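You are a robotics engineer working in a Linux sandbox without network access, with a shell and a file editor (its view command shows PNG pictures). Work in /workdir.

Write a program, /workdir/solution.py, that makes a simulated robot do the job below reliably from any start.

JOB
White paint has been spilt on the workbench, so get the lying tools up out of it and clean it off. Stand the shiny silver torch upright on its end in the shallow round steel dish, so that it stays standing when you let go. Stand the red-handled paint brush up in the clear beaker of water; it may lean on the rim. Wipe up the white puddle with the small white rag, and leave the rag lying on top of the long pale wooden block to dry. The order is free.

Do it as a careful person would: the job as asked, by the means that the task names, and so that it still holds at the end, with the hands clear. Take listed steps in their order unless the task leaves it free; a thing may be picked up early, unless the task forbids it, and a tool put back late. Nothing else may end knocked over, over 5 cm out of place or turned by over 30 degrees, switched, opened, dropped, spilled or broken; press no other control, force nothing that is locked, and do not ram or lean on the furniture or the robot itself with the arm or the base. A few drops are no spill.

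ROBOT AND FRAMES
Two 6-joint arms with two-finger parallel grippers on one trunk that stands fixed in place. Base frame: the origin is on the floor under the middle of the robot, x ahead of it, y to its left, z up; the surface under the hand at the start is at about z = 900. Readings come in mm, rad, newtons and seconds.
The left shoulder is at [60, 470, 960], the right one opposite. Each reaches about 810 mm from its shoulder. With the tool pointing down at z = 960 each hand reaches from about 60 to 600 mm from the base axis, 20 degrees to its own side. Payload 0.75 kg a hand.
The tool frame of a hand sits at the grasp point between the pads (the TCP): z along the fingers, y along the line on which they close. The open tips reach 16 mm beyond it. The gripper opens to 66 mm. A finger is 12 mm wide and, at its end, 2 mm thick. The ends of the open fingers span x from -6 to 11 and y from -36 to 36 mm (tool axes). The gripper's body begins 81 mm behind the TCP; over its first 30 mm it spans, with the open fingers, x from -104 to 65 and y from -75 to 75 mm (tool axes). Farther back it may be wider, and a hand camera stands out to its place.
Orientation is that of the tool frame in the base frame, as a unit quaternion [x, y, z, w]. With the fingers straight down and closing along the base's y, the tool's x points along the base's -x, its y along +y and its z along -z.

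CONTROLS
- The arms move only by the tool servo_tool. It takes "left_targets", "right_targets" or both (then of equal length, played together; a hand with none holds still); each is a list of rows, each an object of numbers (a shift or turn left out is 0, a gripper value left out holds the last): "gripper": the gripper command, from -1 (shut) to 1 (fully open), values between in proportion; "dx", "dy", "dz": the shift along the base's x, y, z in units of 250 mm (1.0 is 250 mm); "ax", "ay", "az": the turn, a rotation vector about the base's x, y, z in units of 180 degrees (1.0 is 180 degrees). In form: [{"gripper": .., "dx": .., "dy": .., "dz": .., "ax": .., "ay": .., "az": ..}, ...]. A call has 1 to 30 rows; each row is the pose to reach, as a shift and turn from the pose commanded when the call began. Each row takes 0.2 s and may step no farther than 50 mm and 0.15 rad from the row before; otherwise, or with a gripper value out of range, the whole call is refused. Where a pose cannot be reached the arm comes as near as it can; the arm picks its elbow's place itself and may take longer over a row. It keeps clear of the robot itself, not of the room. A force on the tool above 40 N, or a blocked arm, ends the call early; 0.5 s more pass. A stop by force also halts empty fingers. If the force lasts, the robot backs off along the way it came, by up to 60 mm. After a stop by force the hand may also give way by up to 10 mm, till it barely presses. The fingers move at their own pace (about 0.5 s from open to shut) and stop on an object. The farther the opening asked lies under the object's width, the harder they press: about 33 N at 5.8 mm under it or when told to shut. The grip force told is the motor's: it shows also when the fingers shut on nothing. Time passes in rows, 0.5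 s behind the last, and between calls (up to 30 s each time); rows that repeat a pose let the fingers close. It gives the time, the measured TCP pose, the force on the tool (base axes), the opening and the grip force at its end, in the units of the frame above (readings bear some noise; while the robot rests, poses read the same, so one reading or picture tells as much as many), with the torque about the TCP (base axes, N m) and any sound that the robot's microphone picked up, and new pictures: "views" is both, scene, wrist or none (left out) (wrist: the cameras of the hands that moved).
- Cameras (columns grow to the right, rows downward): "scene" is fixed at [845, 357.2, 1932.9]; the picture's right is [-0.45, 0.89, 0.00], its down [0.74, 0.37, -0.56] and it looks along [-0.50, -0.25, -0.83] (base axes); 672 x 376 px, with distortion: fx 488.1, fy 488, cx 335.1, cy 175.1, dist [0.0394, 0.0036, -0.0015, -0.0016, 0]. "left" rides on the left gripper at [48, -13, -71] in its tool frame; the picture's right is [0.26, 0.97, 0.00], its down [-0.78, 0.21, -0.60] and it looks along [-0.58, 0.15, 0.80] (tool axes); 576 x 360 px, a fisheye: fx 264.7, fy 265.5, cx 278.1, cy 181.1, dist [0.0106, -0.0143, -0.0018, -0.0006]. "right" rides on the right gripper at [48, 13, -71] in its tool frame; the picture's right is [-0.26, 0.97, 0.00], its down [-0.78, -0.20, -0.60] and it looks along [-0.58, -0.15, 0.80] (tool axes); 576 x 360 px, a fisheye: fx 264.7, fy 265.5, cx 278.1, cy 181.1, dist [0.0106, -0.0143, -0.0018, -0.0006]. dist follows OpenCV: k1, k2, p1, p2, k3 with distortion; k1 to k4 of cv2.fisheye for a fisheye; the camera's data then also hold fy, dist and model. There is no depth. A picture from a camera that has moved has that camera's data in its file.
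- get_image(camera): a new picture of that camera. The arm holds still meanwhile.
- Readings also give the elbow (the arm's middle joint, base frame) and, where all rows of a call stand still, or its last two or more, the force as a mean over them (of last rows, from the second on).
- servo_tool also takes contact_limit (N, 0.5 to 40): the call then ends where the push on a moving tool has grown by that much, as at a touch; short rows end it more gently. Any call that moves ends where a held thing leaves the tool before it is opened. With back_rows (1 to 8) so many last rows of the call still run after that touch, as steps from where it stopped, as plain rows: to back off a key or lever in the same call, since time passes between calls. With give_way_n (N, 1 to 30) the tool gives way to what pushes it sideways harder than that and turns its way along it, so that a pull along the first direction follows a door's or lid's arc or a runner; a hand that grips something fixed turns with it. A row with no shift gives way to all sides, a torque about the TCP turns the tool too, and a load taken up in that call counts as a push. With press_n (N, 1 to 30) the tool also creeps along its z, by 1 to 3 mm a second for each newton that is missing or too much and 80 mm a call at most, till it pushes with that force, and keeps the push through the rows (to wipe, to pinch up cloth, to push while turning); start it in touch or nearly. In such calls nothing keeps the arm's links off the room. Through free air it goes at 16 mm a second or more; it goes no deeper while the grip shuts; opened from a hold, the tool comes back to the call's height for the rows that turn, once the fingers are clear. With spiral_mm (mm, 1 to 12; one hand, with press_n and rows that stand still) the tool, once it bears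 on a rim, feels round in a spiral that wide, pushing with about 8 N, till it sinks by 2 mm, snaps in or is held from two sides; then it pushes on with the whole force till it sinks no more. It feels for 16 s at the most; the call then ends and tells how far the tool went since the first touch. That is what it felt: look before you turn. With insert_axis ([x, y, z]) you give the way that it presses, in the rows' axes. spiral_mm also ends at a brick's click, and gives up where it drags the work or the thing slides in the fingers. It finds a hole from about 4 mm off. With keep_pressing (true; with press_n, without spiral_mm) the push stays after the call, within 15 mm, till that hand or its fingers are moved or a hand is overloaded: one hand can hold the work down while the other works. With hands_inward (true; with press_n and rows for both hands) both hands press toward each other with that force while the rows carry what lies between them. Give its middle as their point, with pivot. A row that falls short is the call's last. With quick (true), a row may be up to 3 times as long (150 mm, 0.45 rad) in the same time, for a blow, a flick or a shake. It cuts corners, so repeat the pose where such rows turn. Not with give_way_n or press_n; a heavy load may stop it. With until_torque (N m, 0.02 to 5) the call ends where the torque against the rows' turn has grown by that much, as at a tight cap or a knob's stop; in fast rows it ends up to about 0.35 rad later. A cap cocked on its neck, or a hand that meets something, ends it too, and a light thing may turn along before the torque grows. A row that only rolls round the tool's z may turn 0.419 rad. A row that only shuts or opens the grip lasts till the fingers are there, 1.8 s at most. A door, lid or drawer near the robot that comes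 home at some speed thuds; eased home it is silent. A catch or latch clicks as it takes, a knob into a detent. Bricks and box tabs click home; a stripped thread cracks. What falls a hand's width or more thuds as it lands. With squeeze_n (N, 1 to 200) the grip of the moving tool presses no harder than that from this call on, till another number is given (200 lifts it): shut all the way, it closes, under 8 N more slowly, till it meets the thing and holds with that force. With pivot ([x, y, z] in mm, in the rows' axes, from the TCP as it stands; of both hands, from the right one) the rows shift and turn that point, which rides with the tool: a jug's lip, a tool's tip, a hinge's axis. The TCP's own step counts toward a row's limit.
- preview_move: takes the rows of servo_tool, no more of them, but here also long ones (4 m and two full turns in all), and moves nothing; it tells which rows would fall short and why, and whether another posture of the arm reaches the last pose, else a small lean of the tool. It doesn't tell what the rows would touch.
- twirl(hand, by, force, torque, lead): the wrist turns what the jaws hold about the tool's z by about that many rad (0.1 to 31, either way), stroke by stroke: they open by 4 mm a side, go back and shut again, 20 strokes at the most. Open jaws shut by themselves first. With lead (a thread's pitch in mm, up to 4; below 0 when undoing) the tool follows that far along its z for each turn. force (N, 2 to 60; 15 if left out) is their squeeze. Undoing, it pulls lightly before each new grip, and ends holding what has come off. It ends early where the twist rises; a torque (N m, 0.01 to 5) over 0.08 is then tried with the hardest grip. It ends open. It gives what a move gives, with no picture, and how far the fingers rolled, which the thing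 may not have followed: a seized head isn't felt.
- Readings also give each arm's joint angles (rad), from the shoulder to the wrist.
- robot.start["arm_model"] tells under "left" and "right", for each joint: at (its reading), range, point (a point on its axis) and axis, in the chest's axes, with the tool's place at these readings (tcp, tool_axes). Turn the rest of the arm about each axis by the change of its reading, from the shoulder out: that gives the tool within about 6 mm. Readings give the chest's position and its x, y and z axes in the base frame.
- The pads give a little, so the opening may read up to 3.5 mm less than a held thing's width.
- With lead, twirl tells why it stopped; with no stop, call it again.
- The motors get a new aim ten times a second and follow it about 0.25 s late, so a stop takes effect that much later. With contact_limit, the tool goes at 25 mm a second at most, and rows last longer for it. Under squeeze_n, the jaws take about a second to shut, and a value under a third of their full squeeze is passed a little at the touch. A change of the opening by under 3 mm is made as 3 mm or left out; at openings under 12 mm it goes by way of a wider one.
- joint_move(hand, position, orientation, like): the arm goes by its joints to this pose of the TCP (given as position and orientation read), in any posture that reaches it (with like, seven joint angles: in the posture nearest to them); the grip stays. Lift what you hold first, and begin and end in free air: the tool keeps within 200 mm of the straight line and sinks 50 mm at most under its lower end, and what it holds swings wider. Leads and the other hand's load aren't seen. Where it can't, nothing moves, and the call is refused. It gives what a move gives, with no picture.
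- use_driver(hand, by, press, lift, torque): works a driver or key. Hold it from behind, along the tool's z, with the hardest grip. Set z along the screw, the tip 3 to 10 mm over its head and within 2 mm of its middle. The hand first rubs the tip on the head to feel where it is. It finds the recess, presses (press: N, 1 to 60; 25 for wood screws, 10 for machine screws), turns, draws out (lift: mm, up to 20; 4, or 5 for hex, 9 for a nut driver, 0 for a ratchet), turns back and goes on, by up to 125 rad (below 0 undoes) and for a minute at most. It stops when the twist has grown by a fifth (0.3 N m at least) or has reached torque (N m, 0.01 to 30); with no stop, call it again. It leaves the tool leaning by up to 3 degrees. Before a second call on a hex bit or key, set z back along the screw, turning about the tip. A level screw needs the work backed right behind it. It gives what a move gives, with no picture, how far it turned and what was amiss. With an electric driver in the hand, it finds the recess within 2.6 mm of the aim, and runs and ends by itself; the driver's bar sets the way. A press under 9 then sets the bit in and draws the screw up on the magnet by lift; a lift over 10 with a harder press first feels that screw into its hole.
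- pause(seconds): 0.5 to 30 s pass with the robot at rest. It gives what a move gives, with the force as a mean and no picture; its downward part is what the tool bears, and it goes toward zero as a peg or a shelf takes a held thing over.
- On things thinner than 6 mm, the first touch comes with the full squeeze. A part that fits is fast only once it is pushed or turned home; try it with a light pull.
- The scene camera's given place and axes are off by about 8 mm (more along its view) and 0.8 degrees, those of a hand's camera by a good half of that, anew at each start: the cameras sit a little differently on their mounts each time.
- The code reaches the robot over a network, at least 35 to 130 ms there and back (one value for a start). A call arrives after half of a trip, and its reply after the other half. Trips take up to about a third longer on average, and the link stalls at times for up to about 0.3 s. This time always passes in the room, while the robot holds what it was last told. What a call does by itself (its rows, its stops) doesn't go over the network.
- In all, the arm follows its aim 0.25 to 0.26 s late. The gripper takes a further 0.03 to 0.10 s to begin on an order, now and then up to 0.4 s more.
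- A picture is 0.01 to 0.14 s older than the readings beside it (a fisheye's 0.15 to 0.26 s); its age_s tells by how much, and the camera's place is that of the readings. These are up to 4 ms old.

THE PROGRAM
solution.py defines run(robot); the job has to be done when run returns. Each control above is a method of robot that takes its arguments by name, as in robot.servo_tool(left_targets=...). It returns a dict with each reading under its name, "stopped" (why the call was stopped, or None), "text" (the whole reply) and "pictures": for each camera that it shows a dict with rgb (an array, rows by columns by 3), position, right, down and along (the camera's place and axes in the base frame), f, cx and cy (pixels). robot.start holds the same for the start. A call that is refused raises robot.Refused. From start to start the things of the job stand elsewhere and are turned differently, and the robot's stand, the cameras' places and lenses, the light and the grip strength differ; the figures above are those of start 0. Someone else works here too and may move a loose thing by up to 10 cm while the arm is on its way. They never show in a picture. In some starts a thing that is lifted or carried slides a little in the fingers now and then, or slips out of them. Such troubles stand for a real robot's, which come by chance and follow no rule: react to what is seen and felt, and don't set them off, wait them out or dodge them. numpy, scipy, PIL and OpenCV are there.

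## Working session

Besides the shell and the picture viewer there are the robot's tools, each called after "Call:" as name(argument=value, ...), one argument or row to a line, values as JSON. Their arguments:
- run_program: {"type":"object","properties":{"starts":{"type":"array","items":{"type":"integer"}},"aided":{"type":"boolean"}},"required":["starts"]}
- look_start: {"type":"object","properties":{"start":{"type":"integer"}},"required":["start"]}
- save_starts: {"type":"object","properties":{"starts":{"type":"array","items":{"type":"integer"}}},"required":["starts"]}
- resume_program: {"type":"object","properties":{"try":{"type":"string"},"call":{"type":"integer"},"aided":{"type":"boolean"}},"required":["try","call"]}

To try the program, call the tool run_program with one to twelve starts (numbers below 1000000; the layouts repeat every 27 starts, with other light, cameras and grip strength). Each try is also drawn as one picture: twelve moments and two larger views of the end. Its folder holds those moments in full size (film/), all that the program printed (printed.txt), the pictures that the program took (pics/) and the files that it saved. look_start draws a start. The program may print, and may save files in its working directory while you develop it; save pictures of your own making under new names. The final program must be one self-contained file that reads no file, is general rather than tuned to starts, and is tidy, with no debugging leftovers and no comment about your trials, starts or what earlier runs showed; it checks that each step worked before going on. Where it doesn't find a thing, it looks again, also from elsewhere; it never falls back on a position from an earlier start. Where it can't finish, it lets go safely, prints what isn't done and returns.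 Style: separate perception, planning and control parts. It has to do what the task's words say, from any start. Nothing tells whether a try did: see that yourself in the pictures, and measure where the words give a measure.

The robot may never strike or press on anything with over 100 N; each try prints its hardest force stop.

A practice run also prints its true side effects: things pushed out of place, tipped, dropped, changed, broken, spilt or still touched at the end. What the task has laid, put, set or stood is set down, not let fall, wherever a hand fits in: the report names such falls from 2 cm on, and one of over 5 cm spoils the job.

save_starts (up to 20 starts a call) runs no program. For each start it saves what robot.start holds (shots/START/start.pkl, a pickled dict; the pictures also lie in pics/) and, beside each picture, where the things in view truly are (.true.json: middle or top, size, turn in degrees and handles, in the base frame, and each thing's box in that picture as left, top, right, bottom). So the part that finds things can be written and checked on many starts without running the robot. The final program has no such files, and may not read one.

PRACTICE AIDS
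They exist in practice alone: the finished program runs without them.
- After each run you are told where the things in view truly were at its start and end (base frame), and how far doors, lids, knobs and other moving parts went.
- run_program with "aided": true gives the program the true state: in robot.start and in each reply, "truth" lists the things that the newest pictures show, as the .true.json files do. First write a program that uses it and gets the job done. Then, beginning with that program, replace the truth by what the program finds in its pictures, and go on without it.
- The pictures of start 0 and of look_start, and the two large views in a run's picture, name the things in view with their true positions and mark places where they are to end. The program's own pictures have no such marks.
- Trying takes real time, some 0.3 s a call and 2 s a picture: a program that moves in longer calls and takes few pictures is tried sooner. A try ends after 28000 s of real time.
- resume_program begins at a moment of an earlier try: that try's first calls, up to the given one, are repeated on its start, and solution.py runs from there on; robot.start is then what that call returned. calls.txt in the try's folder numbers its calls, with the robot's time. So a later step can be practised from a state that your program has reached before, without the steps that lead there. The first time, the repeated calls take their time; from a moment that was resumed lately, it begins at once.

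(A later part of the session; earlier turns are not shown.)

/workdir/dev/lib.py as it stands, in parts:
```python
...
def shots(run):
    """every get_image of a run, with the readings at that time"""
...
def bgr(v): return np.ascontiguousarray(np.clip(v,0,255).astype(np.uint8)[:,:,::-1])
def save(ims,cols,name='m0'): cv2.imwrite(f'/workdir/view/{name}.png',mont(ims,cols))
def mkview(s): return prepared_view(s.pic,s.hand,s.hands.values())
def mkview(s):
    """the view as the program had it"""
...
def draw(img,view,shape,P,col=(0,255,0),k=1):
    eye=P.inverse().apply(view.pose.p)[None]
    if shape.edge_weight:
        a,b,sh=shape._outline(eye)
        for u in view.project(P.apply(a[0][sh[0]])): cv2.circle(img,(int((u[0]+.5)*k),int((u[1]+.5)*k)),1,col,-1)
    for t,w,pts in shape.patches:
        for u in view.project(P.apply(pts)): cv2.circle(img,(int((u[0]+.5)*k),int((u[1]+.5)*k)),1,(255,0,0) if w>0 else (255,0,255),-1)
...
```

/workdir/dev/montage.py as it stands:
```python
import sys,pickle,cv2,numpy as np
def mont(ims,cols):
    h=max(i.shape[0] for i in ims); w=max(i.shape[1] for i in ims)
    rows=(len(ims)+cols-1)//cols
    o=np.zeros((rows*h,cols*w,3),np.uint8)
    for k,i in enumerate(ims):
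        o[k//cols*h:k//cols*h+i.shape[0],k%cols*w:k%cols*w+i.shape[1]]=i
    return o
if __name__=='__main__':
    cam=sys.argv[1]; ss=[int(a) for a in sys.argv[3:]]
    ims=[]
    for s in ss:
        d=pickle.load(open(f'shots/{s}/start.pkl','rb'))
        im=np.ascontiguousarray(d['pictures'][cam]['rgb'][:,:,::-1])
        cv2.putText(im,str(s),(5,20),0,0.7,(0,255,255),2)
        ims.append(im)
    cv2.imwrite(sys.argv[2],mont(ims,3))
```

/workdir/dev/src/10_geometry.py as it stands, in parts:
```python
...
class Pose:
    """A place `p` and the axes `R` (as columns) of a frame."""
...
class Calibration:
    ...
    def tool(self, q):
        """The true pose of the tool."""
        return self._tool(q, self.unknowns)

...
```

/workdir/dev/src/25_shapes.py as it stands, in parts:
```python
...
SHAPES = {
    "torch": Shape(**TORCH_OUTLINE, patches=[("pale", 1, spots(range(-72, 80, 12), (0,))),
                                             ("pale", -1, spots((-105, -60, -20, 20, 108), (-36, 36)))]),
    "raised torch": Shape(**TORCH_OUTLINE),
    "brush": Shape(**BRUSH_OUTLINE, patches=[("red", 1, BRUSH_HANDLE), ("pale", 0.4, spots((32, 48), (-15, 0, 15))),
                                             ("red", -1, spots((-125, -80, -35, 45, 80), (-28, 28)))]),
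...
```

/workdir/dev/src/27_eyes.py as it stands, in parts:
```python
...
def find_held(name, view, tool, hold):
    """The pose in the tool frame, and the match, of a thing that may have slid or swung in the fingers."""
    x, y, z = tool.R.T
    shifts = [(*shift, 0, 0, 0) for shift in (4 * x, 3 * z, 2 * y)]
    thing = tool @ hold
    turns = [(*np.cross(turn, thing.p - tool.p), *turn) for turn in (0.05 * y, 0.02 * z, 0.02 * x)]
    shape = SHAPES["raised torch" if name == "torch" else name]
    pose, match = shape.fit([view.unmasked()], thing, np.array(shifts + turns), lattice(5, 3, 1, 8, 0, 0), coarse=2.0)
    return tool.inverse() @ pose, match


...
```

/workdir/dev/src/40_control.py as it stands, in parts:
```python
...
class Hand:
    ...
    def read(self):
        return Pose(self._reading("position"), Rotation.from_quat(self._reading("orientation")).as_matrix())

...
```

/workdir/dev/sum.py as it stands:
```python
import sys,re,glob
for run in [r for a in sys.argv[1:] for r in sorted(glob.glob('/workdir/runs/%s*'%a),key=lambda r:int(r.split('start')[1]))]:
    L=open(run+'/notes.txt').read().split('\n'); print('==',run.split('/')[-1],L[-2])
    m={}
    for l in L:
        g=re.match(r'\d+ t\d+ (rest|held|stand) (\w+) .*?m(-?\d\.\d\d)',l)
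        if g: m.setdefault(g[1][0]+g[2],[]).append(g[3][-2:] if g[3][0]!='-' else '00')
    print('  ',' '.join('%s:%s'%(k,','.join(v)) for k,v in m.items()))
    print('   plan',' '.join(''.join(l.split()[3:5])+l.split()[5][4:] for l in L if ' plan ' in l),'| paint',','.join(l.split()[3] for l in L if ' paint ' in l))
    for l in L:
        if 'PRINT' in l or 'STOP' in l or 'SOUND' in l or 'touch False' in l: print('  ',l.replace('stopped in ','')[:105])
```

```bash
cd /workdir && cat dev/devtail.py dev/build.sh dev/exp/short.py dev/exp/replay.py dev/pics.py dev/lib.py; python dev/layouts.py
```

```text
# ---- development only ----
import pickle, traceback, time
np.set_printoptions(precision=1, suppress=True, linewidth=200)
NAMES = {'torch': 'torch', 'steel parts dish': 'dish', 'paint brush': 'brush', 'water beaker': 'beaker', 'white rag': 'rag', 'maple offcut': 'block'}
class DEV:
    lines = []; log = []; job = None; truth = {}
    @staticmethod
    def take(reply):
        t = reply.get('truth')
        if isinstance(t, dict): t = t.get('things', [])
        for th in t or []:
            if th['name'] in NAMES: DEV.truth[NAMES[th['name']]] = th
    @staticmethod
    def note(text):
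        DEV.lines.append('%d t%.0f %s' % (len(DEV.log), DEV.job.link.readings['clock'], text))
        DEV.log[-1][3].setdefault('notes', []).append(text)
    @staticmethod
    def state(hand, goal=None):
        o = ' %s' % hand.side[0]
        if goal is not None: o += ' err%s%s' % (hand.pose.p - goal.p, np.degrees(turn_vector(hand.pose.R @ goal.R.T)))
        return o + ' F%s g%.1f/%.1f' % (hand._reading('wrist_force').round().astype(int), hand.gap, hand.squeeze)
    @staticmethod
    def versus(name, P):
        th = DEV.truth.get(name); o = ' at%s y%.0f t%.0f' % (P.p.round().astype(int), math.degrees(P.yaw), math.degrees(math.asin(np.clip(-P.R[2, 0], -1, 1))))
        return o if th is None else o + ' d%s ty%s tt%s' % ((P.p - th['centre']).round().astype(int), th.get('yaw'), th.get('tilt'))
def wrap(owner, name, after):
    old = owner[name] if isinstance(owner, dict) else getattr(owner, name)
    def new(*a, **k):
        r = old(*a, **k); after(r, *a, **k); return r
    owner.__setitem__(name, new) if isinstance(owner, dict) else setattr(owner, name, new)
def logged_call(r, self, control, **k):
    DEV.log.append((control, k, r, {})); DEV.take(r)
    if r.get('stopped') and 'as much as was asked' not in r['stopped']: DEV.note('STOP ' + r['stopped'][:110])
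    if 'sound' in r and r['sound']: DEV.note('SOUND %s' % str(r['sound'])[:80])
wrap(Link, 'call', logged_call)
def logged_view(v, self, camera):
    DEV.log[-1][3].update(pose=(v.pose.p, v.pose.R), inliers=getattr(v, 'inliers', None), unknowns={s: h.arm.unknowns for s, h in self.hands.items()},
                          holds={s: (h.held, h.hold.p, h.hold.R) for s, h in self.hands.items() if h.held}, things={n: (P.p, P.R) for n, P in self.things.items()})
    if hasattr(v, 'offset') and (v.inliers < 45 or np.abs(v.offset[:3]).max() > 5): DEV.note('reg %s %s%s n%d' % (camera, v.offset[:3].round().astype(int), np.degrees(v.offset[3:]), v.inliers))
wrap(Eyes, '_view', logged_view)
def logged_init(r, self, robot): DEV.job = self; DEV.log.append(('start', {}, robot.start, {})); DEV.take(robot.start)
wrap(Job, '__init__', logged_init)
wrap(globals(), 'find_resting', lambda r, name, shape, views, area, lift=0, avoid=(): DEV.note('rest %s n%d l%.0f m%.2f%s' % (name, len(area.xy), lift, r[1], DEV.versus(name, r[0]))))
wrap(globals(), 'find_standing', lambda r, name, views, vessel: DEV.note('stand %s m%.2f%s' % (name, r[1], DEV.versus(name, r[0]))))
wrap(globals(), 'find_held', lambda r, name, view, tool, hold: DEV.note('held %s m%.2f ch%s%s%s' % (name, r[1], r[0].p - hold.p, np.degrees(hold.offset_to(r[0])[3:]), DEV.versus(name, tool @ r[0]))))
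wrap(globals(), 'plan_grasp', lambda r, planner, name, thing, sequels: r[1] is not None and DEV.note('plan %s %s cost%.1f along%.0f tilt%.2f' % (name, planner.side, r[0], r[1].hold.inverse().p[0], math.asin(r[1].hold.R[2, 0]))))
wrap(Hand, 'touch_down', lambda r, self, goal, *a, **k: DEV.note('touch %s%s' % (r, DEV.state(self, goal))))
wrap(Hand, 'grip', lambda r, self, gap=0, squeeze=0: DEV.note('grip %s z%.1f%s' % (gap, self.pose.p[2] - tip_depth(self.pose), DEV.state(self))))
wrap(Paint, '__init__', lambda r, self, views, centre: DEV.note('paint %.0f at%s%s' % (self.area, self.deepest[:2].round().astype(int), DEV.state(DEV.job.hands['left']))))
def print(*a):
    __import__('builtins').print(*a); DEV.note('PRINT ' + ' '.join(map(str, a)))
_run = run
def run(robot):
    t0 = time.process_time()
    try: _run(robot)
    except ZeroDivisionError: pass
    except Exception: print(traceback.format_exc())
    finally:
        DEV.note('END cpu %.0f' % (time.process_time() - t0))
        pickle.dump(DEV.log, open('log.pkl', 'wb')); open('notes.txt', 'w').write('\n'.join(DEV.lines) + '\n')
#!/bin/bash
# build.sh final | dev [extra.py]
cd /workdir
if [ "$1" = final ]; then cat dev/src/*.py > solution.py; else cat dev/src/*.py dev/devtail.py $2 > solution.py; fi
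python -c "import ast;ast.parse(open('solution.py').read())"; python -m pyflakes solution.py 2>/dev/null

WIPING_ROUNDS = 2

class Replay:
    def __init__(self, robot, run, n):
        self.robot, self.log, self.n, self.i = robot, pickle.load(open('/workdir/runs/%s/log.pkl' % run, 'rb'))[:n + 1], n, 0
        self.start, self.Refused = self.log[0][2], robot.Refused
    def __getattr__(self, name):
        def call(**k):
            if self.i >= self.n: return getattr(self.robot, name)(**k)
            self.i += 1
            assert self.log[self.i][0] == name, (self.i, name, self.log[self.i][0])
            return self.log[self.i][2]
        return call
_run2 = run
def run(robot): _run2(Replay(robot, *REPLAY))
exec(open('/workdir/dev/lib.py').read())
# pics.py cols scale RUN:i,j,k RUN:...   (notes call numbers; nearest get_image at or after)
cols=int(sys.argv[1]); k=float(sys.argv[2]); ims=[]
for a in sys.argv[3:]:
    run,idx=a.split(':'); S=shots('/workdir/runs/'+run)
    for i in idx.split(','):
        s=[s for s in S if s.i>=int(i)][0]; im=cv2.resize(bgr(s.pic['rgb']),None,fx=k,fy=k,interpolation=cv2.INTER_AREA if k<1 else cv2.INTER_CUBIC)
        cv2.putText(im,'%s %d %s t%d'%(run,s.i,s.cam,s.t),(4,14),0,.45,(0,255,255)); ims.append(im)
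save(ims,cols)
import sys,time,glob,pickle,json; sys.path.insert(0,'/workdir/dev')
from montage import mont
for f in sorted(glob.glob('/workdir/dev/src/*.py')): exec(compile(open(f).read(),f,'exec'))
np.set_printoptions(precision=1,suppress=True,linewidth=200)
NAMES={'torch':'torch','steel parts dish':'dish','paint brush':'brush','water beaker':'beaker','white rag':'rag','maple offcut':'block'}
class Shot: pass
class FakeLink:
    def __init__(s,r): s.readings=r
def shots(run):
    """every get_image of a run, with the readings at that time"""
    log=pickle.load(open(run+'/log.pkl','rb')); st={}; out=[]; T={}
    for i,(n,k,r,ex) in enumerate(log):
        st={**st,**{a:b for a,b in r.items() if a not in('pictures','truth')}}
        for t in r.get('truth') or []:
            if t['name'] in NAMES: T={**T,NAMES[t['name']]:t}
        if n!='get_image': continue
        s=Shot(); s.i=i+1; s.cam=k['camera']; s.pic=r['pictures'][s.cam]; s.hands={h:Hand(FakeLink(st),h) for h in SIDES}; s.hand=s.hands.get(s.cam)
        s.ex=ex; s.truth=T; s.seen=[NAMES[t['name']] for t in r.get('truth') or [] if t['name'] in NAMES]; s.notes=' '.join(ex.get('notes',[])); s.t=st['clock']; out.append(s)
    return out
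def bgr(v): return np.ascontiguousarray(np.clip(v,0,255).astype(np.uint8)[:,:,::-1])
def save(ims,cols,name='m0'): cv2.imwrite(f'/workdir/view/{name}.png',mont(ims,cols))
def mkview(s): return prepared_view(s.pic,s.hand,s.hands.values())
def mkview(s):
    """the view as the program had it"""
    v=View(s.pic)
    for h in SIDES: s.hands[h].arm.unknowns=s.ex['unknowns'][h]
    if s.hand is not None:
        v.mount_on(s.hand.side,s.hand.q,s.hand.read); v.hide_fingers(s.hand.read,s.hand.gap); v.carry_to(Pose(*s.ex['pose'])@v.mount.inverse())
    else: v.pose=Pose(*s.ex['pose'])
    for h in s.hands.values():
        if h is not s.hand: v.hide_balls(h.arm.balls(h.q)+(0,0,0,8))
    v.balance(); return v
DOWN=rot_y(math.pi/2)
def draw(img,view,shape,P,col=(0,255,0),k=1):
    eye=P.inverse().apply(view.pose.p)[None]
    if shape.edge_weight:
        a,b,sh=shape._outline(eye)
        for u in view.project(P.apply(a[0][sh[0]])): cv2.circle(img,(int((u[0]+.5)*k),int((u[1]+.5)*k)),1,col,-1)
    for t,w,pts in shape.patches:
        for u in view.project(P.apply(pts)): cv2.circle(img,(int((u[0]+.5)*k),int((u[1]+.5)*k)),1,(255,0,0) if w>0 else (255,0,255),-1)
def crop(view,shape,P,half=100,size=340,extra=()):
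    u=view.project(P.p); r=half*view.focal[0]/length(P.p-view.pose.p); k=size/2/r
    M=np.array([[k,0,size/2-k*u[0]],[0,k,size/2-k*u[1]]]); im=cv2.warpAffine(bgr(view.rgb*(0.6+0.4*view.free[...,None])),M,(size,size),flags=cv2.INTER_CUBIC)
    for shp,Q,col in ((shape,P,(0,255,0)),)+tuple(extra):
        eye=Q.inverse().apply(view.pose.p)[None]
        if shp.edge_weight:
            a,b,sh=shp._outline(eye); pts=a[0][sh[0]]
        else: pts=np.vstack([p for _,_,p in shp.patches])
        for w in view.project(Q.apply(pts)): cv2.circle(im,tuple(int(round(x)) for x in M@(*w,1)),1,col,-1)
    return im
def survey_views(run):
    """scene + hand views of the first survey, adjusted like the program does"""
    S=shots(run)[:5]; vs=[]
    for s in S:
        s.ex=dict(s.ex); vs.append(mkview(s))
    BenchMap(vs); return S,vs
 0 | 336   98  -74 | 525   92 | 343 -238  171 | 453 -102 | 495  241 | 374  509  -11
 1 | 395  132  108 | 609   85 | 381 -341   66 | 473 -156 | 545  241 | 384  408    1
 2 | 314  272   82 | 495   85 | 362 -384  130 | 456  -91 | 495  241 | 302  467  -59
 3 | 392  215   65 | 619   94 | 406 -328  -57 | 481  -70 | 545  241 | 351  403   54
 4 | 360  228  -86 | 587  100 | 410 -408   89 | 519  -62 | 545  241 | 437  415   54
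 5 | 419  308  -39 | 624  102 | 467 -388  144 | 528  -65 | 595  241 | 465  504  -88
 6 | 350  219  -61 | 583   84 | 507 -318    3 | 487 -168 | 545  241 | 367  425 -133
 7 | 306  202  -73 | 537   92 | 468 -320  -72 | 450  -85 | 495  241 | 385  381   -7
 8 | 395  229  153 | 610   93 | 405 -251 -149 | 495  -81 | 545  241 | 396  426 -136
 9 | 378  138   56 | 540   80 | 402 -330  144 | 480 -158 | 545  241 | 369  304  163
10 | 343  169 -160 | 490   30 | 420 -308  -71 | 452 -110 | 495  191 | 368  436  156
11 | 402  181  118 | 670   91 | 415 -264  -56 | 536  -94 | 595  241 | 505  466   92
12 | 364  115   91 | 540   80 | 533 -339  115 | 495  -79 | 545  241 | 353  505   70
13 | 377  313    2 | 541  110 | 545 -342 -120 | 488  -65 | 545  241 | 355  492   80
14 | 389  179   39 | 636   98 | 382 -374   11 | 505 -151 | 545  241 | 448  488   77
15 | 298  217 -123 | 552   38 | 391 -228    3 | 444 -113 | 495  191 | 389  425  124
16 | 434  257  127 | 634   44 | 526 -329  -75 | 536 -124 | 595  191 | 490  446   93
17 | 424  138   16 | 646   87 | 444 -400   87 | 547  -80 | 595  241 | 464  431   50
18 | 455  114  -89 | 598   99 | 428 -389  176 | 512 -140 | 545  241 | 390  522  -20
19 | 369   57  -88 | 490   30 | 421 -292   62 | 460 -120 | 495  191 | 321  304  -76
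20 | 373  124   65 | 584   85 | 471 -291 -159 | 510 -140 | 545  241 | 461  395  174
21 | 358  144  -80 | 531   43 | 341 -449  165 | 429 -139 | 495  191 | 315  432   56
22 | 390  165  -79 | 574   86 | 565 -319   15 | 546  -74 | 595  241 | 415  471 -143
23 | 319  249  155 | 577   94 | 335 -325   -2 | 460  -70 | 495  241 | 362  436  -26
24 | 338  192  160 | 568  112 | 445 -305   72 | 438  -54 | 495  241 | 397  492 -119
25 | 386  137 -104 | 540   80 | 409 -293  108 | 518  -88 | 545  241 | 323  502   90
26 | 354  159  107 | 556   53 | 460 -375 -152 | 388 -209 | 495  191 | 392  454   87
0 torch [336.0, 98.0, 922.0] [167.0, 44.0, 44.0] -74.0
0 steel parts dish [525.0, 92.0, 921.0] [150.0, 146.0, 42.0] -100.0
0 paint brush [343.0, -238.0, 908.0] [220.0, 51.0, 17.0] 171.0
0 water beaker [453.0, -102.0, 960.0] [96.0, 94.0, 120.0] 68.0
0 white rag [495.0, 241.0, 903.0] None None
0 maple offcut [374.0, 509.0, 910.0] [160.0, 60.0, 20.0] -11.0
0 sanding block [528.0, -539.0, 910.0] [92.0, 38.0, 20.0] -42.0
0 inner neck holder bar [159.0, -807.0, 1020.0] None None
0 guitar neck [104.0, -771.0, 992.0] [632.0, 77.0, 36.0] -21.0
0 black meter plug [597.0, -670.0, 967.0] [59.0, 44.0, 21.0] -86.0
0 red meter plug [606.0, -688.0, 967.0] [67.0, 52.0, 21.0] -86.0
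2 spare knob [622.0, -514.0, 912.0] [23.0, 22.0, 16.0] -90.0
{'name': 'torch', 'centre': [336.0, 98.0, 922.0], 'size': [167.0, 44.0, 44.0], 'yaw': -74.0, 'tilt': 0, 'foot_top_z': [900.0, 944.0], 'handles': [[329.0, 120.0, 918.0]], 'box': [298, 200, 370, 229]} {'name': 'paint brush', 'centre': [343.0, -238.0, 908.0], 'size': [220.0, 51.0, 17.0], 'yaw': 171.0, 'tilt': 0, 'foot_top_z': [900.0, 917.0], 'handles': [[407.0, -248.0, 908.0]], 'box': [181, 134, 252, 200]} {'name': 'steel parts dish', 'centre': [525.0, 92.0, 921.0], 'size': [150.0, 146.0, 42.0], 'yaw': -100.0, 'tilt': 0, 'foot_top_z': [900.0, 942.0], 'box': [256, 247, 327, 313]} {'name': 'water beaker', 'centre': [453.0, -102.0, 960.0], 'size': [96.0, 94.0, 120.0], 'yaw': 68.0, 'tilt': 0, 'foot_top_z': [900.0, 1020.0], 'box': [206, 180, 255, 240]}
```

```bash
cd /workdir && sed -i "s|    L=open(run+'/notes.txt')|    if not __import__('os').path.exists(run+'/notes.txt'): print('==',run,'NO NOTES'); continue\n    L=open(run+'/notes.txt')|" dev/sum.py && python dev/sum.py 034; cat runs/034_start8/printed.txt; tail -8 runs/034_start8/calls.txt; ls runs/034_start8 runs/034_start8/pics | tail -20
```

```text
== 034_start1 186 t298 END cpu 40
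   rdish:59,54,55 rtorch:69,78,79 rbeaker:47,44 rbrush:79,77,76 rblock:84,78 rrag:69,69,70,77,73 rpuddle:98 htorch:52,42,41,44 storch:20,30 hbrush:76,62,61,62 sbrush:72,63
   plan torchleft16.3 ragleft0.7 brushright0.9 | paint 4246,3944
== 034_start6 212 t320 END cpu 66
   rdish:58,40,41 rtorch:70,75,76 rbeaker:41,26,31,31,31,31,40,31,31,31,31,31,29,29,29,29,37,29 rbrush:79,76,75,31,36,36,30,37 rblock:83,78 rrag:79,77,76,78,79,79,79,80,79 rpuddle:63 htorch:42,40,41 storch:37,33,29,31,33,29 hbrush:75,23 sbrush:15,15
   plan torchleft0.7 ragleft0.3 brushright0.8 | paint 0
   124 t168 PRINT Setback: the brush does not sit well in the fingers.
   125 t170 PRINT Setback: the right arm cannot follow the line.
   144 t199 PRINT Setback: the beaker was not found.
   145 t205 PRINT Setback: the right arm cannot follow the line.
   161 t225 PRINT Setback: the brush was not found.
   162 t231 PRINT Setback: the right arm cannot follow the line.
   178 t249 PRINT Setback: the beaker was not found.
   179 t256 PRINT Setback: the right arm cannot follow the line.
   195 t294 PRINT Setback: the beaker was not found.
   196 t300 PRINT Setback: the right arm cannot follow the line.
   212 t320 PRINT Not done: the brush does not stand in the beaker.
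== 034_start7 259 t405 END cpu 62
   rdish:60,60 rtorch:72,73,77 rbeaker:49,46,40,45,50,38 rbrush:80,66,67,76,62,64,32,35,30,37 rblock:83,82 rrag:67,71,71,76,77,79,78,70,79 rpuddle:92 htorch:41,39,37 storch:23,30,29,28,29,28 sbrush:15,27,25,19,25 hbrush:71,23
   plan torchleft0.7 ragleft0.7 brushright1.2 brushright1.2 | paint 4320,3998
   143 t214 STOP row 5 (right hand): the held thing left the tool; the commanded pose is now the measured on
   143 t214 PRINT Setback: the thing slipped out of the fingers.
   188 t297 PRINT Setback: the brush does not sit well in the fingers.
   189 t299 PRINT Setback: the right arm cannot follow the line.
   208 t330 PRINT Setback: the brush was not found.
   209 t336 PRINT Setback: the right arm cannot follow the line.
   225 t354 PRINT Setback: the brush was not found.
   226 t359 PRINT Setback: the right arm cannot follow the line.
   242 t379 PRINT Setback: the brush was not found.
   243 t384 PRINT Setback: the right arm cannot follow the line.
   259 t405 PRINT Not done: the brush does not stand in the beaker.
== /workdir/runs/034_start8 NO NOTES
== 034_start9 237 t350 END cpu 44
   rdish:60,57 rtorch:68,71,73 rbeaker:50,47,42 rbrush:80,76,70,73 rblock:82,30,12,30,13,82,80 rrag:65,68,67,16,68,74,75,80,79 rpuddle:90 htorch:35,38,38 storch:24,24,27 hbrush:73,60,60,60 sbrush:75,75
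   plan torchleft1.9 torchright9.6 ragleft1.1 ragleft1.3 brushright1.3 | paint 4370,3537
   115 t162 PRINT Setback: the block is no longer in sight.
== 034_start10 252 t382 END cpu 50
   rdish:58,54,54,62,54,53 rtorch:69,70,67,65,71,64 rbeaker:40,39,44 rbrush:68,69,80,78 rblock:83,80,79 rrag:72,76,72,68,76,78 rpuddle:89 htorch:36,39,42,33,35,34,37 storch:12,28,30 hbrush:67,63,63,62 sbrush:73,64
   plan torchleft1.2 torchleft1.2 ragleft1.4 brushright2.3 | paint 4172,3116
   50 t67 PRINT Setback: the dish is out of reach.
Setback: the dish is out of reach.
Setback: the dish is out of reach.
Setback: the rag was not found.
Setback: the rag was not found.
179 277.6 s get_image
180 281.3 s servo_tool
181 284.5 s servo_tool
182 285.6 s pause
183 285.8 s get_image
184 286.1 s get_image
185 289.8 s servo_tool
186 306.9 s servo_tool
177_right.json
177_right.png
181_right.json
181_right.png
187_scene.json
187_scene.png
190_left.json
190_left.png
193_left.json
193_left.png
197_right.json
197_right.png
201_right.json
201_right.png
207_right.json
207_right.png
212_right.json
212_right.png
213_scene.json
213_scene.png
```

```bash
cd /workdir && ls -la runs/034_start8 | head -20; awk '{print}' runs/034_start8/calls.txt | tail -30; ls runs/034_start8/pics | wc -l; du -sh runs/034_start7/log.pkl; df -h /workdir | tail -1; du -sh runs
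```

```text
total 1564
drwxr-xr-x  4 agent agent    4096 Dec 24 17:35 .
drwxr-xr-x 47 agent agent    4096 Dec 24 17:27 ..
-rw-r--r--  1 agent agent    3864 Jan  1  1970 calls.txt
drwxr-xr-x  2 agent agent    4096 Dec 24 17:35 film
-rw-r--r--  1 agent agent 1494142 Jan  1  1970 film.png
drwxr-xr-x  2 agent agent    4096 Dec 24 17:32 pics
-rw-r--r--  1 agent agent     134 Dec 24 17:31 printed.txt
-rw-r--r--  1 agent agent   81642 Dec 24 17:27 solution.py
157 233.5 s servo_tool
158 240.5 s servo_tool
159 241.5 s servo_tool
160 242.7 s pause
161 242.8 s get_image
162 244.4 s servo_tool
163 245.6 s pause
164 245.7 s get_image
165 247.5 s servo_tool
166 248.6 s pause
167 248.8 s get_image
168 251.6 s servo_tool
169 253.2 s servo_tool
170 254.3 s pause
171 254.5 s get_image
172 256.3 s servo_tool
173 257.4 s pause
174 257.6 s get_image
175 260.4 s servo_tool
176 271.3 s servo_tool
177 276.3 s servo_tool
178 277.4 s pause
179 277.6 s get_image
180 281.3 s servo_tool
181 284.5 s servo_tool
182 285.6 s pause
183 285.8 s get_image
184 286.1 s get_image
185 289.8 s servo_tool
186 306.9 s servo_tool
98
38M	runs/034_start7/log.pkl
/dev/vda        252G  3.0G   79G   4% /
1.4G	runs
```

View /workdir/runs/034_start8/film.png

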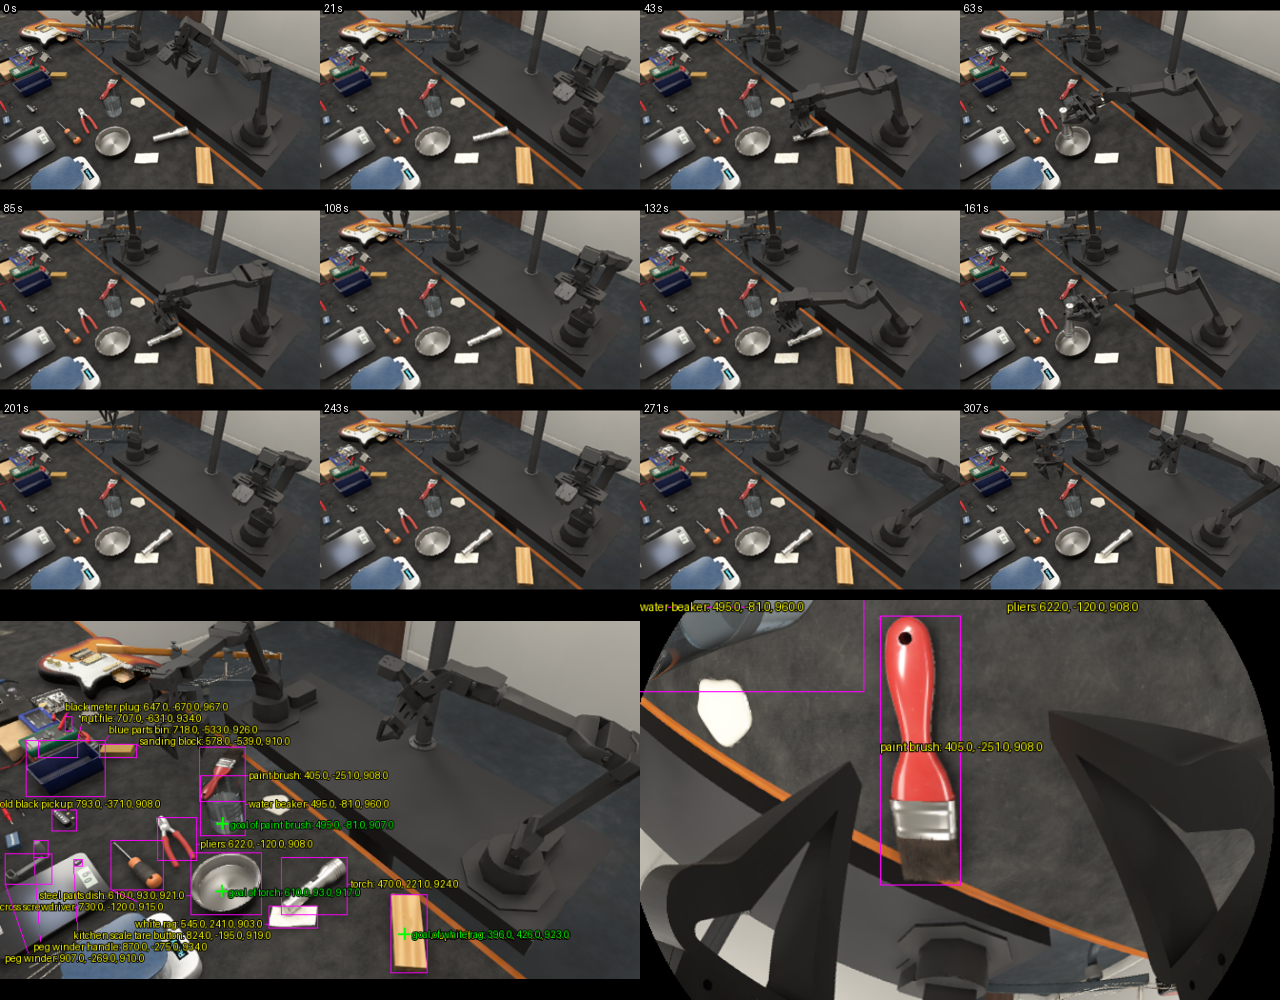

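```bash
cd /workdir; grep -n "puddle\|brush\|beaker\|PRINT" runs/034_start6/notes.txt | head -24 | cut -c1-170; echo; grep "brush\|beaker\|PRINT\|touch\|grip" runs/034_start7/notes.txt | sed -n 12,44p | cut -c1-170; echo; sed -n 1,60p runs/034_start10/notes.txt | grep -v " reg " | cut -c1-170
```

```text
3:19 t20 rest beaker n48 l0 m0.41 at[ 469 -160  900] y0 t90 d[-18   8 -60] ty-63.0 tt0
4:19 t20 rest brush n48 l0 m0.79 at[ 494 -313  908] y7 t-0 d[-13   5   0] ty3.0 tt0
7:19 t20 rest puddle n48 l0 m0.63 at[546 239 900] y0 t90
38:98 t136 plan brush right cost0.8 along-58 tilt0.15
39:102 t143 rest brush n3 l0 m0.76 at[ 495 -313  908] y6 t-0 d[-12   5   0] ty3.0 tt0
40:106 t146 rest brush n3 l0 m0.75 at[ 496 -313  908] y8 t-0 d[-11   5   0] ty3.0 tt0
43:114 t155 held brush m0.75 ch[ 2.  -3.  -4.1][ 1.4 -0.5 -1.7] at[ 495 -313  979] y9 t-0 d[-14   4   6] ty6.0 tt2
45:124 t168 held brush m0.23 ch[ 3.2 -1.3  5.6][1.2 3.8 0.7] at[ 470 -140 1153] y-100 t83 d[-11   3  10] ty-113.0 tt82
46:124 t168 PRINT Setback: the brush does not sit well in the fingers.
48:125 t170 PRINT Setback: the right arm cannot follow the line.
50:144 t199 rest beaker n3 l0 m0.26 at[ 469 -161  900] y0 t90 d[-18   7 -60] ty-63.0 tt0
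51:144 t199 rest beaker n48 l0 m0.31 at[ 247 -527  900] y0 t90 d[-240 -359  -60] ty-63.0 tt0
52:144 t199 rest beaker n48 l0 m0.31 at[ 249 -524  900] y0 t90 d[-238 -356  -60] ty-63.0 tt0
53:144 t199 rest beaker n48 l0 m0.31 at[ 249 -524  900] y0 t90 d[-238 -356  -60] ty-63.0 tt0
54:144 t199 rest beaker n48 l0 m0.31 at[ 249 -524  900] y0 t90 d[-238 -356  -60] ty-63.0 tt0
55:144 t199 rest brush n48 l0 m0.31 at[ 454 -519  908] y-54 t-0 d[ 127  -49 -262] ty-4.0 tt23
57:144 t199 PRINT Setback: the beaker was not found.
59:145 t205 PRINT Setback: the right arm cannot follow the line.
61:161 t225 rest beaker n48 l0 m0.40 at[ 262 -554  900] y0 t90 d[-225 -386  -60] ty-63.0 tt0
62:161 t225 stand brush m0.15 at[ 300 -560 1003] y107 t76 d[ -21  -93 -163] ty-3.0 tt29
63:161 t225 rest brush n48 l0 m0.36 at[ 641 -121  908] y-106 t-0 d[ 320  346 -258] ty-3.0 tt29
65:161 t225 PRINT Setback: the brush was not found.
67:162 t231 PRINT Setback: the right arm cannot follow the line.
69:178 t249 rest beaker n3 l0 m0.31 at[ 257 -517  900] y0 t90 d[-230 -349  -60] ty-63.0 tt0

107 t162 touch True l err[ 0.2 -0.1 -1.1][ 0.2 -0.1 -0.2] F[-3  5 -6] g7.8/3.5
120 t180 touch True l err[ 1.2 -0.8  0. ][-0.1 -0.3 -0.4] F[ 0  2 -9] g7.6/3.5
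122 t182 grip 42.0 z919.7 l F[ 4  1 -9] g41.8/0.1
124 t186 grip 66.0 z982.7 l F[ 9 -2  0] g65.8/0.1
128 t193 plan brush right cost1.2 along-58 tilt0.15
132 t200 rest brush n3 l0 m0.66 at[ 472 -312  908] y-69 t-0 d[4 8 0] ty-72.0 tt0
136 t204 rest brush n3 l0 m0.67 at[ 467 -314  908] y-72 t-0 d[-1  6  0] ty-72.0 tt0
140 t209 touch True r err[ 0.9  1.6 -1.5][ 0.4 -0.5  0.3] F[10  8 20] g66.0/0.0
141 t211 grip 0 z897.7 r F[-4 -1 17] g28.4/31.3
143 t214 PRINT Setback: the thing slipped out of the fingers.
144 t215 grip 66.0 z1133.0 l F[ 0 -2  2] g65.8/0.1
145 t217 grip 66.0 z946.9 r F[-6 -3 -3] g66.0/0.1
164 t243 rest beaker n3 l0 m0.46 at[449 -85 900] y0 t90 d[ -1   0 -60] ty110.0 tt0
164 t243 stand brush m0.15 at[ 428  -94 1007] y77 t50 d[-40 223  99] ty-72.0 tt0
164 t243 rest brush n48 l0 m0.76 at[ 468 -310  908] y-71 t-0 d[0 7 0] ty-72.0 tt0
164 t243 plan brush right cost1.2 along-58 tilt0.15
168 t274 rest brush n3 l0 m0.62 at[ 472 -309  908] y-68 t-0 d[4 8 0] ty-72.0 tt0
171 t277 rest brush n3 l0 m0.64 at[ 467 -312  908] y-72 t-0 d[-1  5  0] ty-72.0 tt0
176 t282 touch True r err[-1.  -0.  -1.3][0.1 0.2 0.4] F[-8 -4 -5] g65.8/0.0
177 t284 grip 0 z898.5 r F[1 0 1] g27.8/30.8
181 t288 held brush m0.71 ch[-1.4 -0.4 -1.3][ 1.1 -0.5  0.1] at[ 470 -311  978] y-72 t-1 d[0 6 1] ty-72.0 tt1
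188 t297 held brush m0.23 ch[ 1.1 -0.1  2. ][ 2.2 -0.  -0.5] at[ 451  -71 1154] y-107 t78 d[0 1 3] ty-108.0 tt79
188 t297 PRINT Setback: the brush does not sit well in the fingers.
189 t299 grip 66.0 z1134.8 l F[-2  2  1] g65.8/0.0
189 t299 PRINT Setback: the right arm cannot follow the line.
208 t330 rest beaker n3 l0 m0.40 at[449 -83 900] y0 t90 d[ -1   2 -60] ty110.0 tt0
208 t330 stand brush m0.27 at[ 505 -110 1011] y-175 t38 d[ 168  364 -172] ty0.0 tt13
208 t330 rest brush n48 l0 m0.32 at[ 572 -109  908] y-81 t-0 d[ 235  365 -274] ty0.0 tt13
208 t330 PRINT Setback: the brush was not found.
209 t336 grip 66.0 z1193.5 l F[-2 -1 -3] g65.8/0.0
209 t336 PRINT Setback: the right arm cannot follow the line.
225 t354 rest beaker n3 l0 m0.45 at[448 -84 900] y0 t90 d[ -2   1 -60] ty110.0 tt0
225 t354 stand brush m0.25 at[ 487 -110 1003] y-107 t58 d[ 156  362 -175] ty1.0 tt20

19 t19 rest dish n48 l0 m0.58 at[490  29 900] y0 t90 d[  0  -1 -21] ty-90.0 tt0
19 t19 rest torch n48 l0 m0.69 at[347 168 919] y-160 t-3 d[ 4 -1 -3] ty-160.0 tt0
19 t19 rest beaker n48 l0 m0.40 at[ 452 -111  900] y0 t90 d[  0  -1 -60] ty-2.0 tt0
19 t19 rest brush n48 l0 m0.68 at[ 421 -302  908] y-71 t-0 d[1 6 0] ty-71.0 tt0
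19 t19 rest block n48 l0 m0.83 at[369 432 910] y156 t-0 d[ 1 -4  0] ty156.0 tt0
19 t19 rest rag n48 l0 m0.72 at[495 188 903] y138 t-0 d[ 0 -3  0] tyNone ttNone
19 t19 rest puddle n48 l0 m0.89 at[ 315 -103  900] y0 t90
19 t19 plan torch left cost1.2 along-23 tilt0.25
24 t40 rest torch n3 l0 m0.70 at[340 166 919] y-160 t-3 d[-3 -3 -3] ty-160.0 tt0
28 t44 rest torch n3 l0 m0.67 at[345 168 919] y-160 t-3 d[ 2 -1 -3] ty-160.0 tt0
31 t48 grip 0 z900.3 l F[-3  2  3] g27.3/31.9
35 t53 held torch m0.36 ch[ 4.2 -1.1  8.7][  0.3 -11.2  -0.8] at[349 168 983] y-159 t-14 d[  4  -1 -12] ty-158.0 tt0
43 t62 held torch m0.39 ch[-13.6   3.4   9.7][-0.2 -6.6  1.9] at[ 499   26 1039] y169 t83 d[ 23  -5 -10] ty2.0 tt104
43 t62 rest dish n3 l0 m0.54 at[490  27 900] y0 t90 d[  0  -3 -21] ty-90.0 tt0
50 t67 held torch m0.42 ch[ 4.9 -2.1 -7.3][-0.3 -0.2  0.6] at[ 481   27 1062] y143 t90 d[15 -3  0] ty-2.0 tt110
50 t67 rest dish n3 l0 m0.54 at[490  28 900] y0 t90 d[  0  -2 -21] ty-90.0 tt0
50 t67 PRINT Setback: the dish is out of reach.
57 t80 touch True l err[0.  2.8 2.8][ 0.2 -0.3 -0.2] F[  0  -1 -10] g27.0/30.9
58 t81 grip 66.0 z926.1 l F[ 2 -1 -8] g65.9/0.1
60 t84 grip 66.0 z1136.4 r F[1 2 1] g65.9/0.1
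79 t110 rest dish n3 l0 m0.62 at[491  29 900] y0 t90 d[  1  -1 -21] ty-90.0 tt0
79 t110 stand torch m0.12 at[442  10 996] y0 t90 d[  91 -168   74] ty-158.0 tt0
79 t110 rest torch n48 l0 m0.65 at[355 178 919] y-159 t-3 d[ 4  0 -3] ty-158.0 tt0
79 t110 rest beaker n3 l0 m0.39 at[ 452 -112  900] y0 t90 d[  0  -2 -60] ty-2.0 tt0
79 t110 rest brush n48 l0 m0.69 at[ 420 -301  908] y-71 t-0 d[0 7 0] ty-71.0 tt0
79 t110 rest block n3 l0 m0.80 at[370 432 910] y156 t-0 d[ 2 -4  0] ty156.0 tt0
79 t110 rest rag n48 l0 m0.76 at[496 188 903] y139 t-0 d[ 1 -3  0] tyNone ttNone
79 t110 plan torch left cost1.2 along-23 tilt0.25
84 t126 rest torch n3 l0 m0.71 at[354 178 919] y-158 t-3 d[ 3  0 -3] ty-158.0 tt0
88 t130 rest torch n3 l0 m0.64 at[354 177 919] y-157 t-3 d[ 3 -1 -3] ty-158.0 tt0
91 t134 grip 0 z899.0 l F[ 5 -1  8] g26.7/32.5
95 t138 held torch m0.33 ch[-1.9 -1.7  0.4][-0.8 -3.  -0.1] at[355 177 992] y-157 t-5 d[ 2 -2 -3] ty-157.0 tt1
102 t147 held torch m0.35 ch[-1.2 -1.  -0.2][-0.5  2.5 -0. ] at[ 489   29 1052] y1 t88 d[ 3 -1  0] ty7.0 tt95
102 t147 rest dish n3 l0 m0.54 at[490  27 900] y0 t90 d[  0  -3 -21] ty-90.0 tt0
107 t150 held torch m0.34 ch[-1.   0.7 -0.8][ 1.2 -0.4  0.2] at[ 490   28 1056] y129 t89 d[ 3 -2 -1] ty4.0 tt93
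107 t150 rest dish n3 l0 m0.53 at[490  28 900] y0 t90 d[  0  -2 -21] ty-90.0 tt0
111 t154 held torch m0.37 ch[-6.  -5.6 -6.6][ -0.1 -16.3   3.3] at[ 482   37 1018] y163 t74 d[-4  3 -6] ty-12.0 tt94
116 t161 touch True l err[0.3 0.2 1. ][-0.1 -0.  -0.2] F[  0  -3 -11] g26.7/32.2
117 t162 grip 66.0 z1025.0 l F[ 0  0 -9] g65.9/0.0
120 t165 stand torch m0.28 at[522  13 996] y0 t90 d[ 6 -4  0] ty1.0 tt93
123 t174 plan rag left cost1.4 along-0 tilt0.70
127 t181 rest rag n3 l0 m0.72 at[498 186 903] y139 t-0 d[ 3 -5  0] tyNone ttNone
130 t184 rest rag n3 l0 m0.68 at[501 184 903] y139 t-0 d[ 6 -7  0] tyNone ttNone
135 t190 touch True l err[-0.4  1.8 -3.2][-0.2 -0.4  0.2] F[ 2 -2  7] g65.9/0.4
136 t192 grip 12.0 z897.1 l F[ 1 -2  8] g10.8/1.6
137 t193 grip 0 z896.4 l F[ 1 -2  7] g10.8/1.9
143 t201 paint 4172 at[ 314 -101] l F[-4 10 -3] g5.9/22.2
148 t210 touch True l err[-1.3 -0.6  0.1][ 0.   0.2 -0.2] F[-4  4 -5] g8.1/4.1
157 t229 touch True l err[-1.   0.6 -1.3][ 0.3  0.1 -0.3] F[-5  7 -5] g8.1/4.6
163 t237 paint 3116 at[ 316 -128] l F[  8 -14   1] g8.1/3.9
168 t245 touch True l err[-1.2  0.4  0.1][-0.1  0.1 -0.2] F[-3  5 -5] g8.1/4.4
176 t280 touch True l err[-0.8 -0.5 -1.3][ 0.  -0.1  0.2] F[ 3 -4 -8] g8.1/4.0
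186 t295 rest block n3 l0 m0.79 at[370 432 910] y156 t-0 d[ 2 -4  0] ty156.0 tt0
191 t301 touch True l err[-1.3 -1.3 -3.4][-0.1  0.  -0.1] F[  3  -2 -10] g7.8/4.0
193 t303 grip 42.0 z918.7 l F[ 2 -2 -8] g41.9/0.1
195 t307 grip 66.0 z973.1 l F[10  3  2] g65.9/0.0
197 t308 rest rag n11 l20 m0.76 at[361 434 923] y158 t-0 d[ 5 -4 -2] tyNone ttNone
```

```bash
cd /workdir && cat > dev/heldview.py <<'EOF'
exec(open('/workdir/dev/lib.py').read())
# heldview.py cols RUN:i,j ... : own-camera pictures with the hold that the program then believed (green)
cols=int(sys.argv[1]); ims=[]
for a in sys.argv[2:]:
    run,idx=a.split(':'); S=shots('/workdir/runs/'+run)
    for i in idx.split(','):
        k=[k for k,s in enumerate(S) if s.i>=int(i)][0]; s=S[k]
        while s.hand is None or s.cam not in s.ex['holds']: k-=1; s=S[k]
        v=mkview(s); name,p,R=s.ex['holds'][s.cam]; hold=Pose(p,R); tool=s.hand.pose
        new,m=find_held(name,v,tool,hold)
        im=bgr(v.rgb); shp=SHAPES['raised torch' if name=='torch' else name]
        draw(im,v,shp,tool@hold,(0,255,255)); draw(im,v,shp,tool@new,(0,255,0))
        cv2.putText(im,'%s %d m%.2f'%(run,s.i,m),(4,14),0,.45,(0,255,255)); ims.append(im)
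save(ims,cols)
EOF
python dev/heldview.py 3 034_start10:35,43,50,111 034_start6:124 034_start7:188
```

```text
(no output)
```

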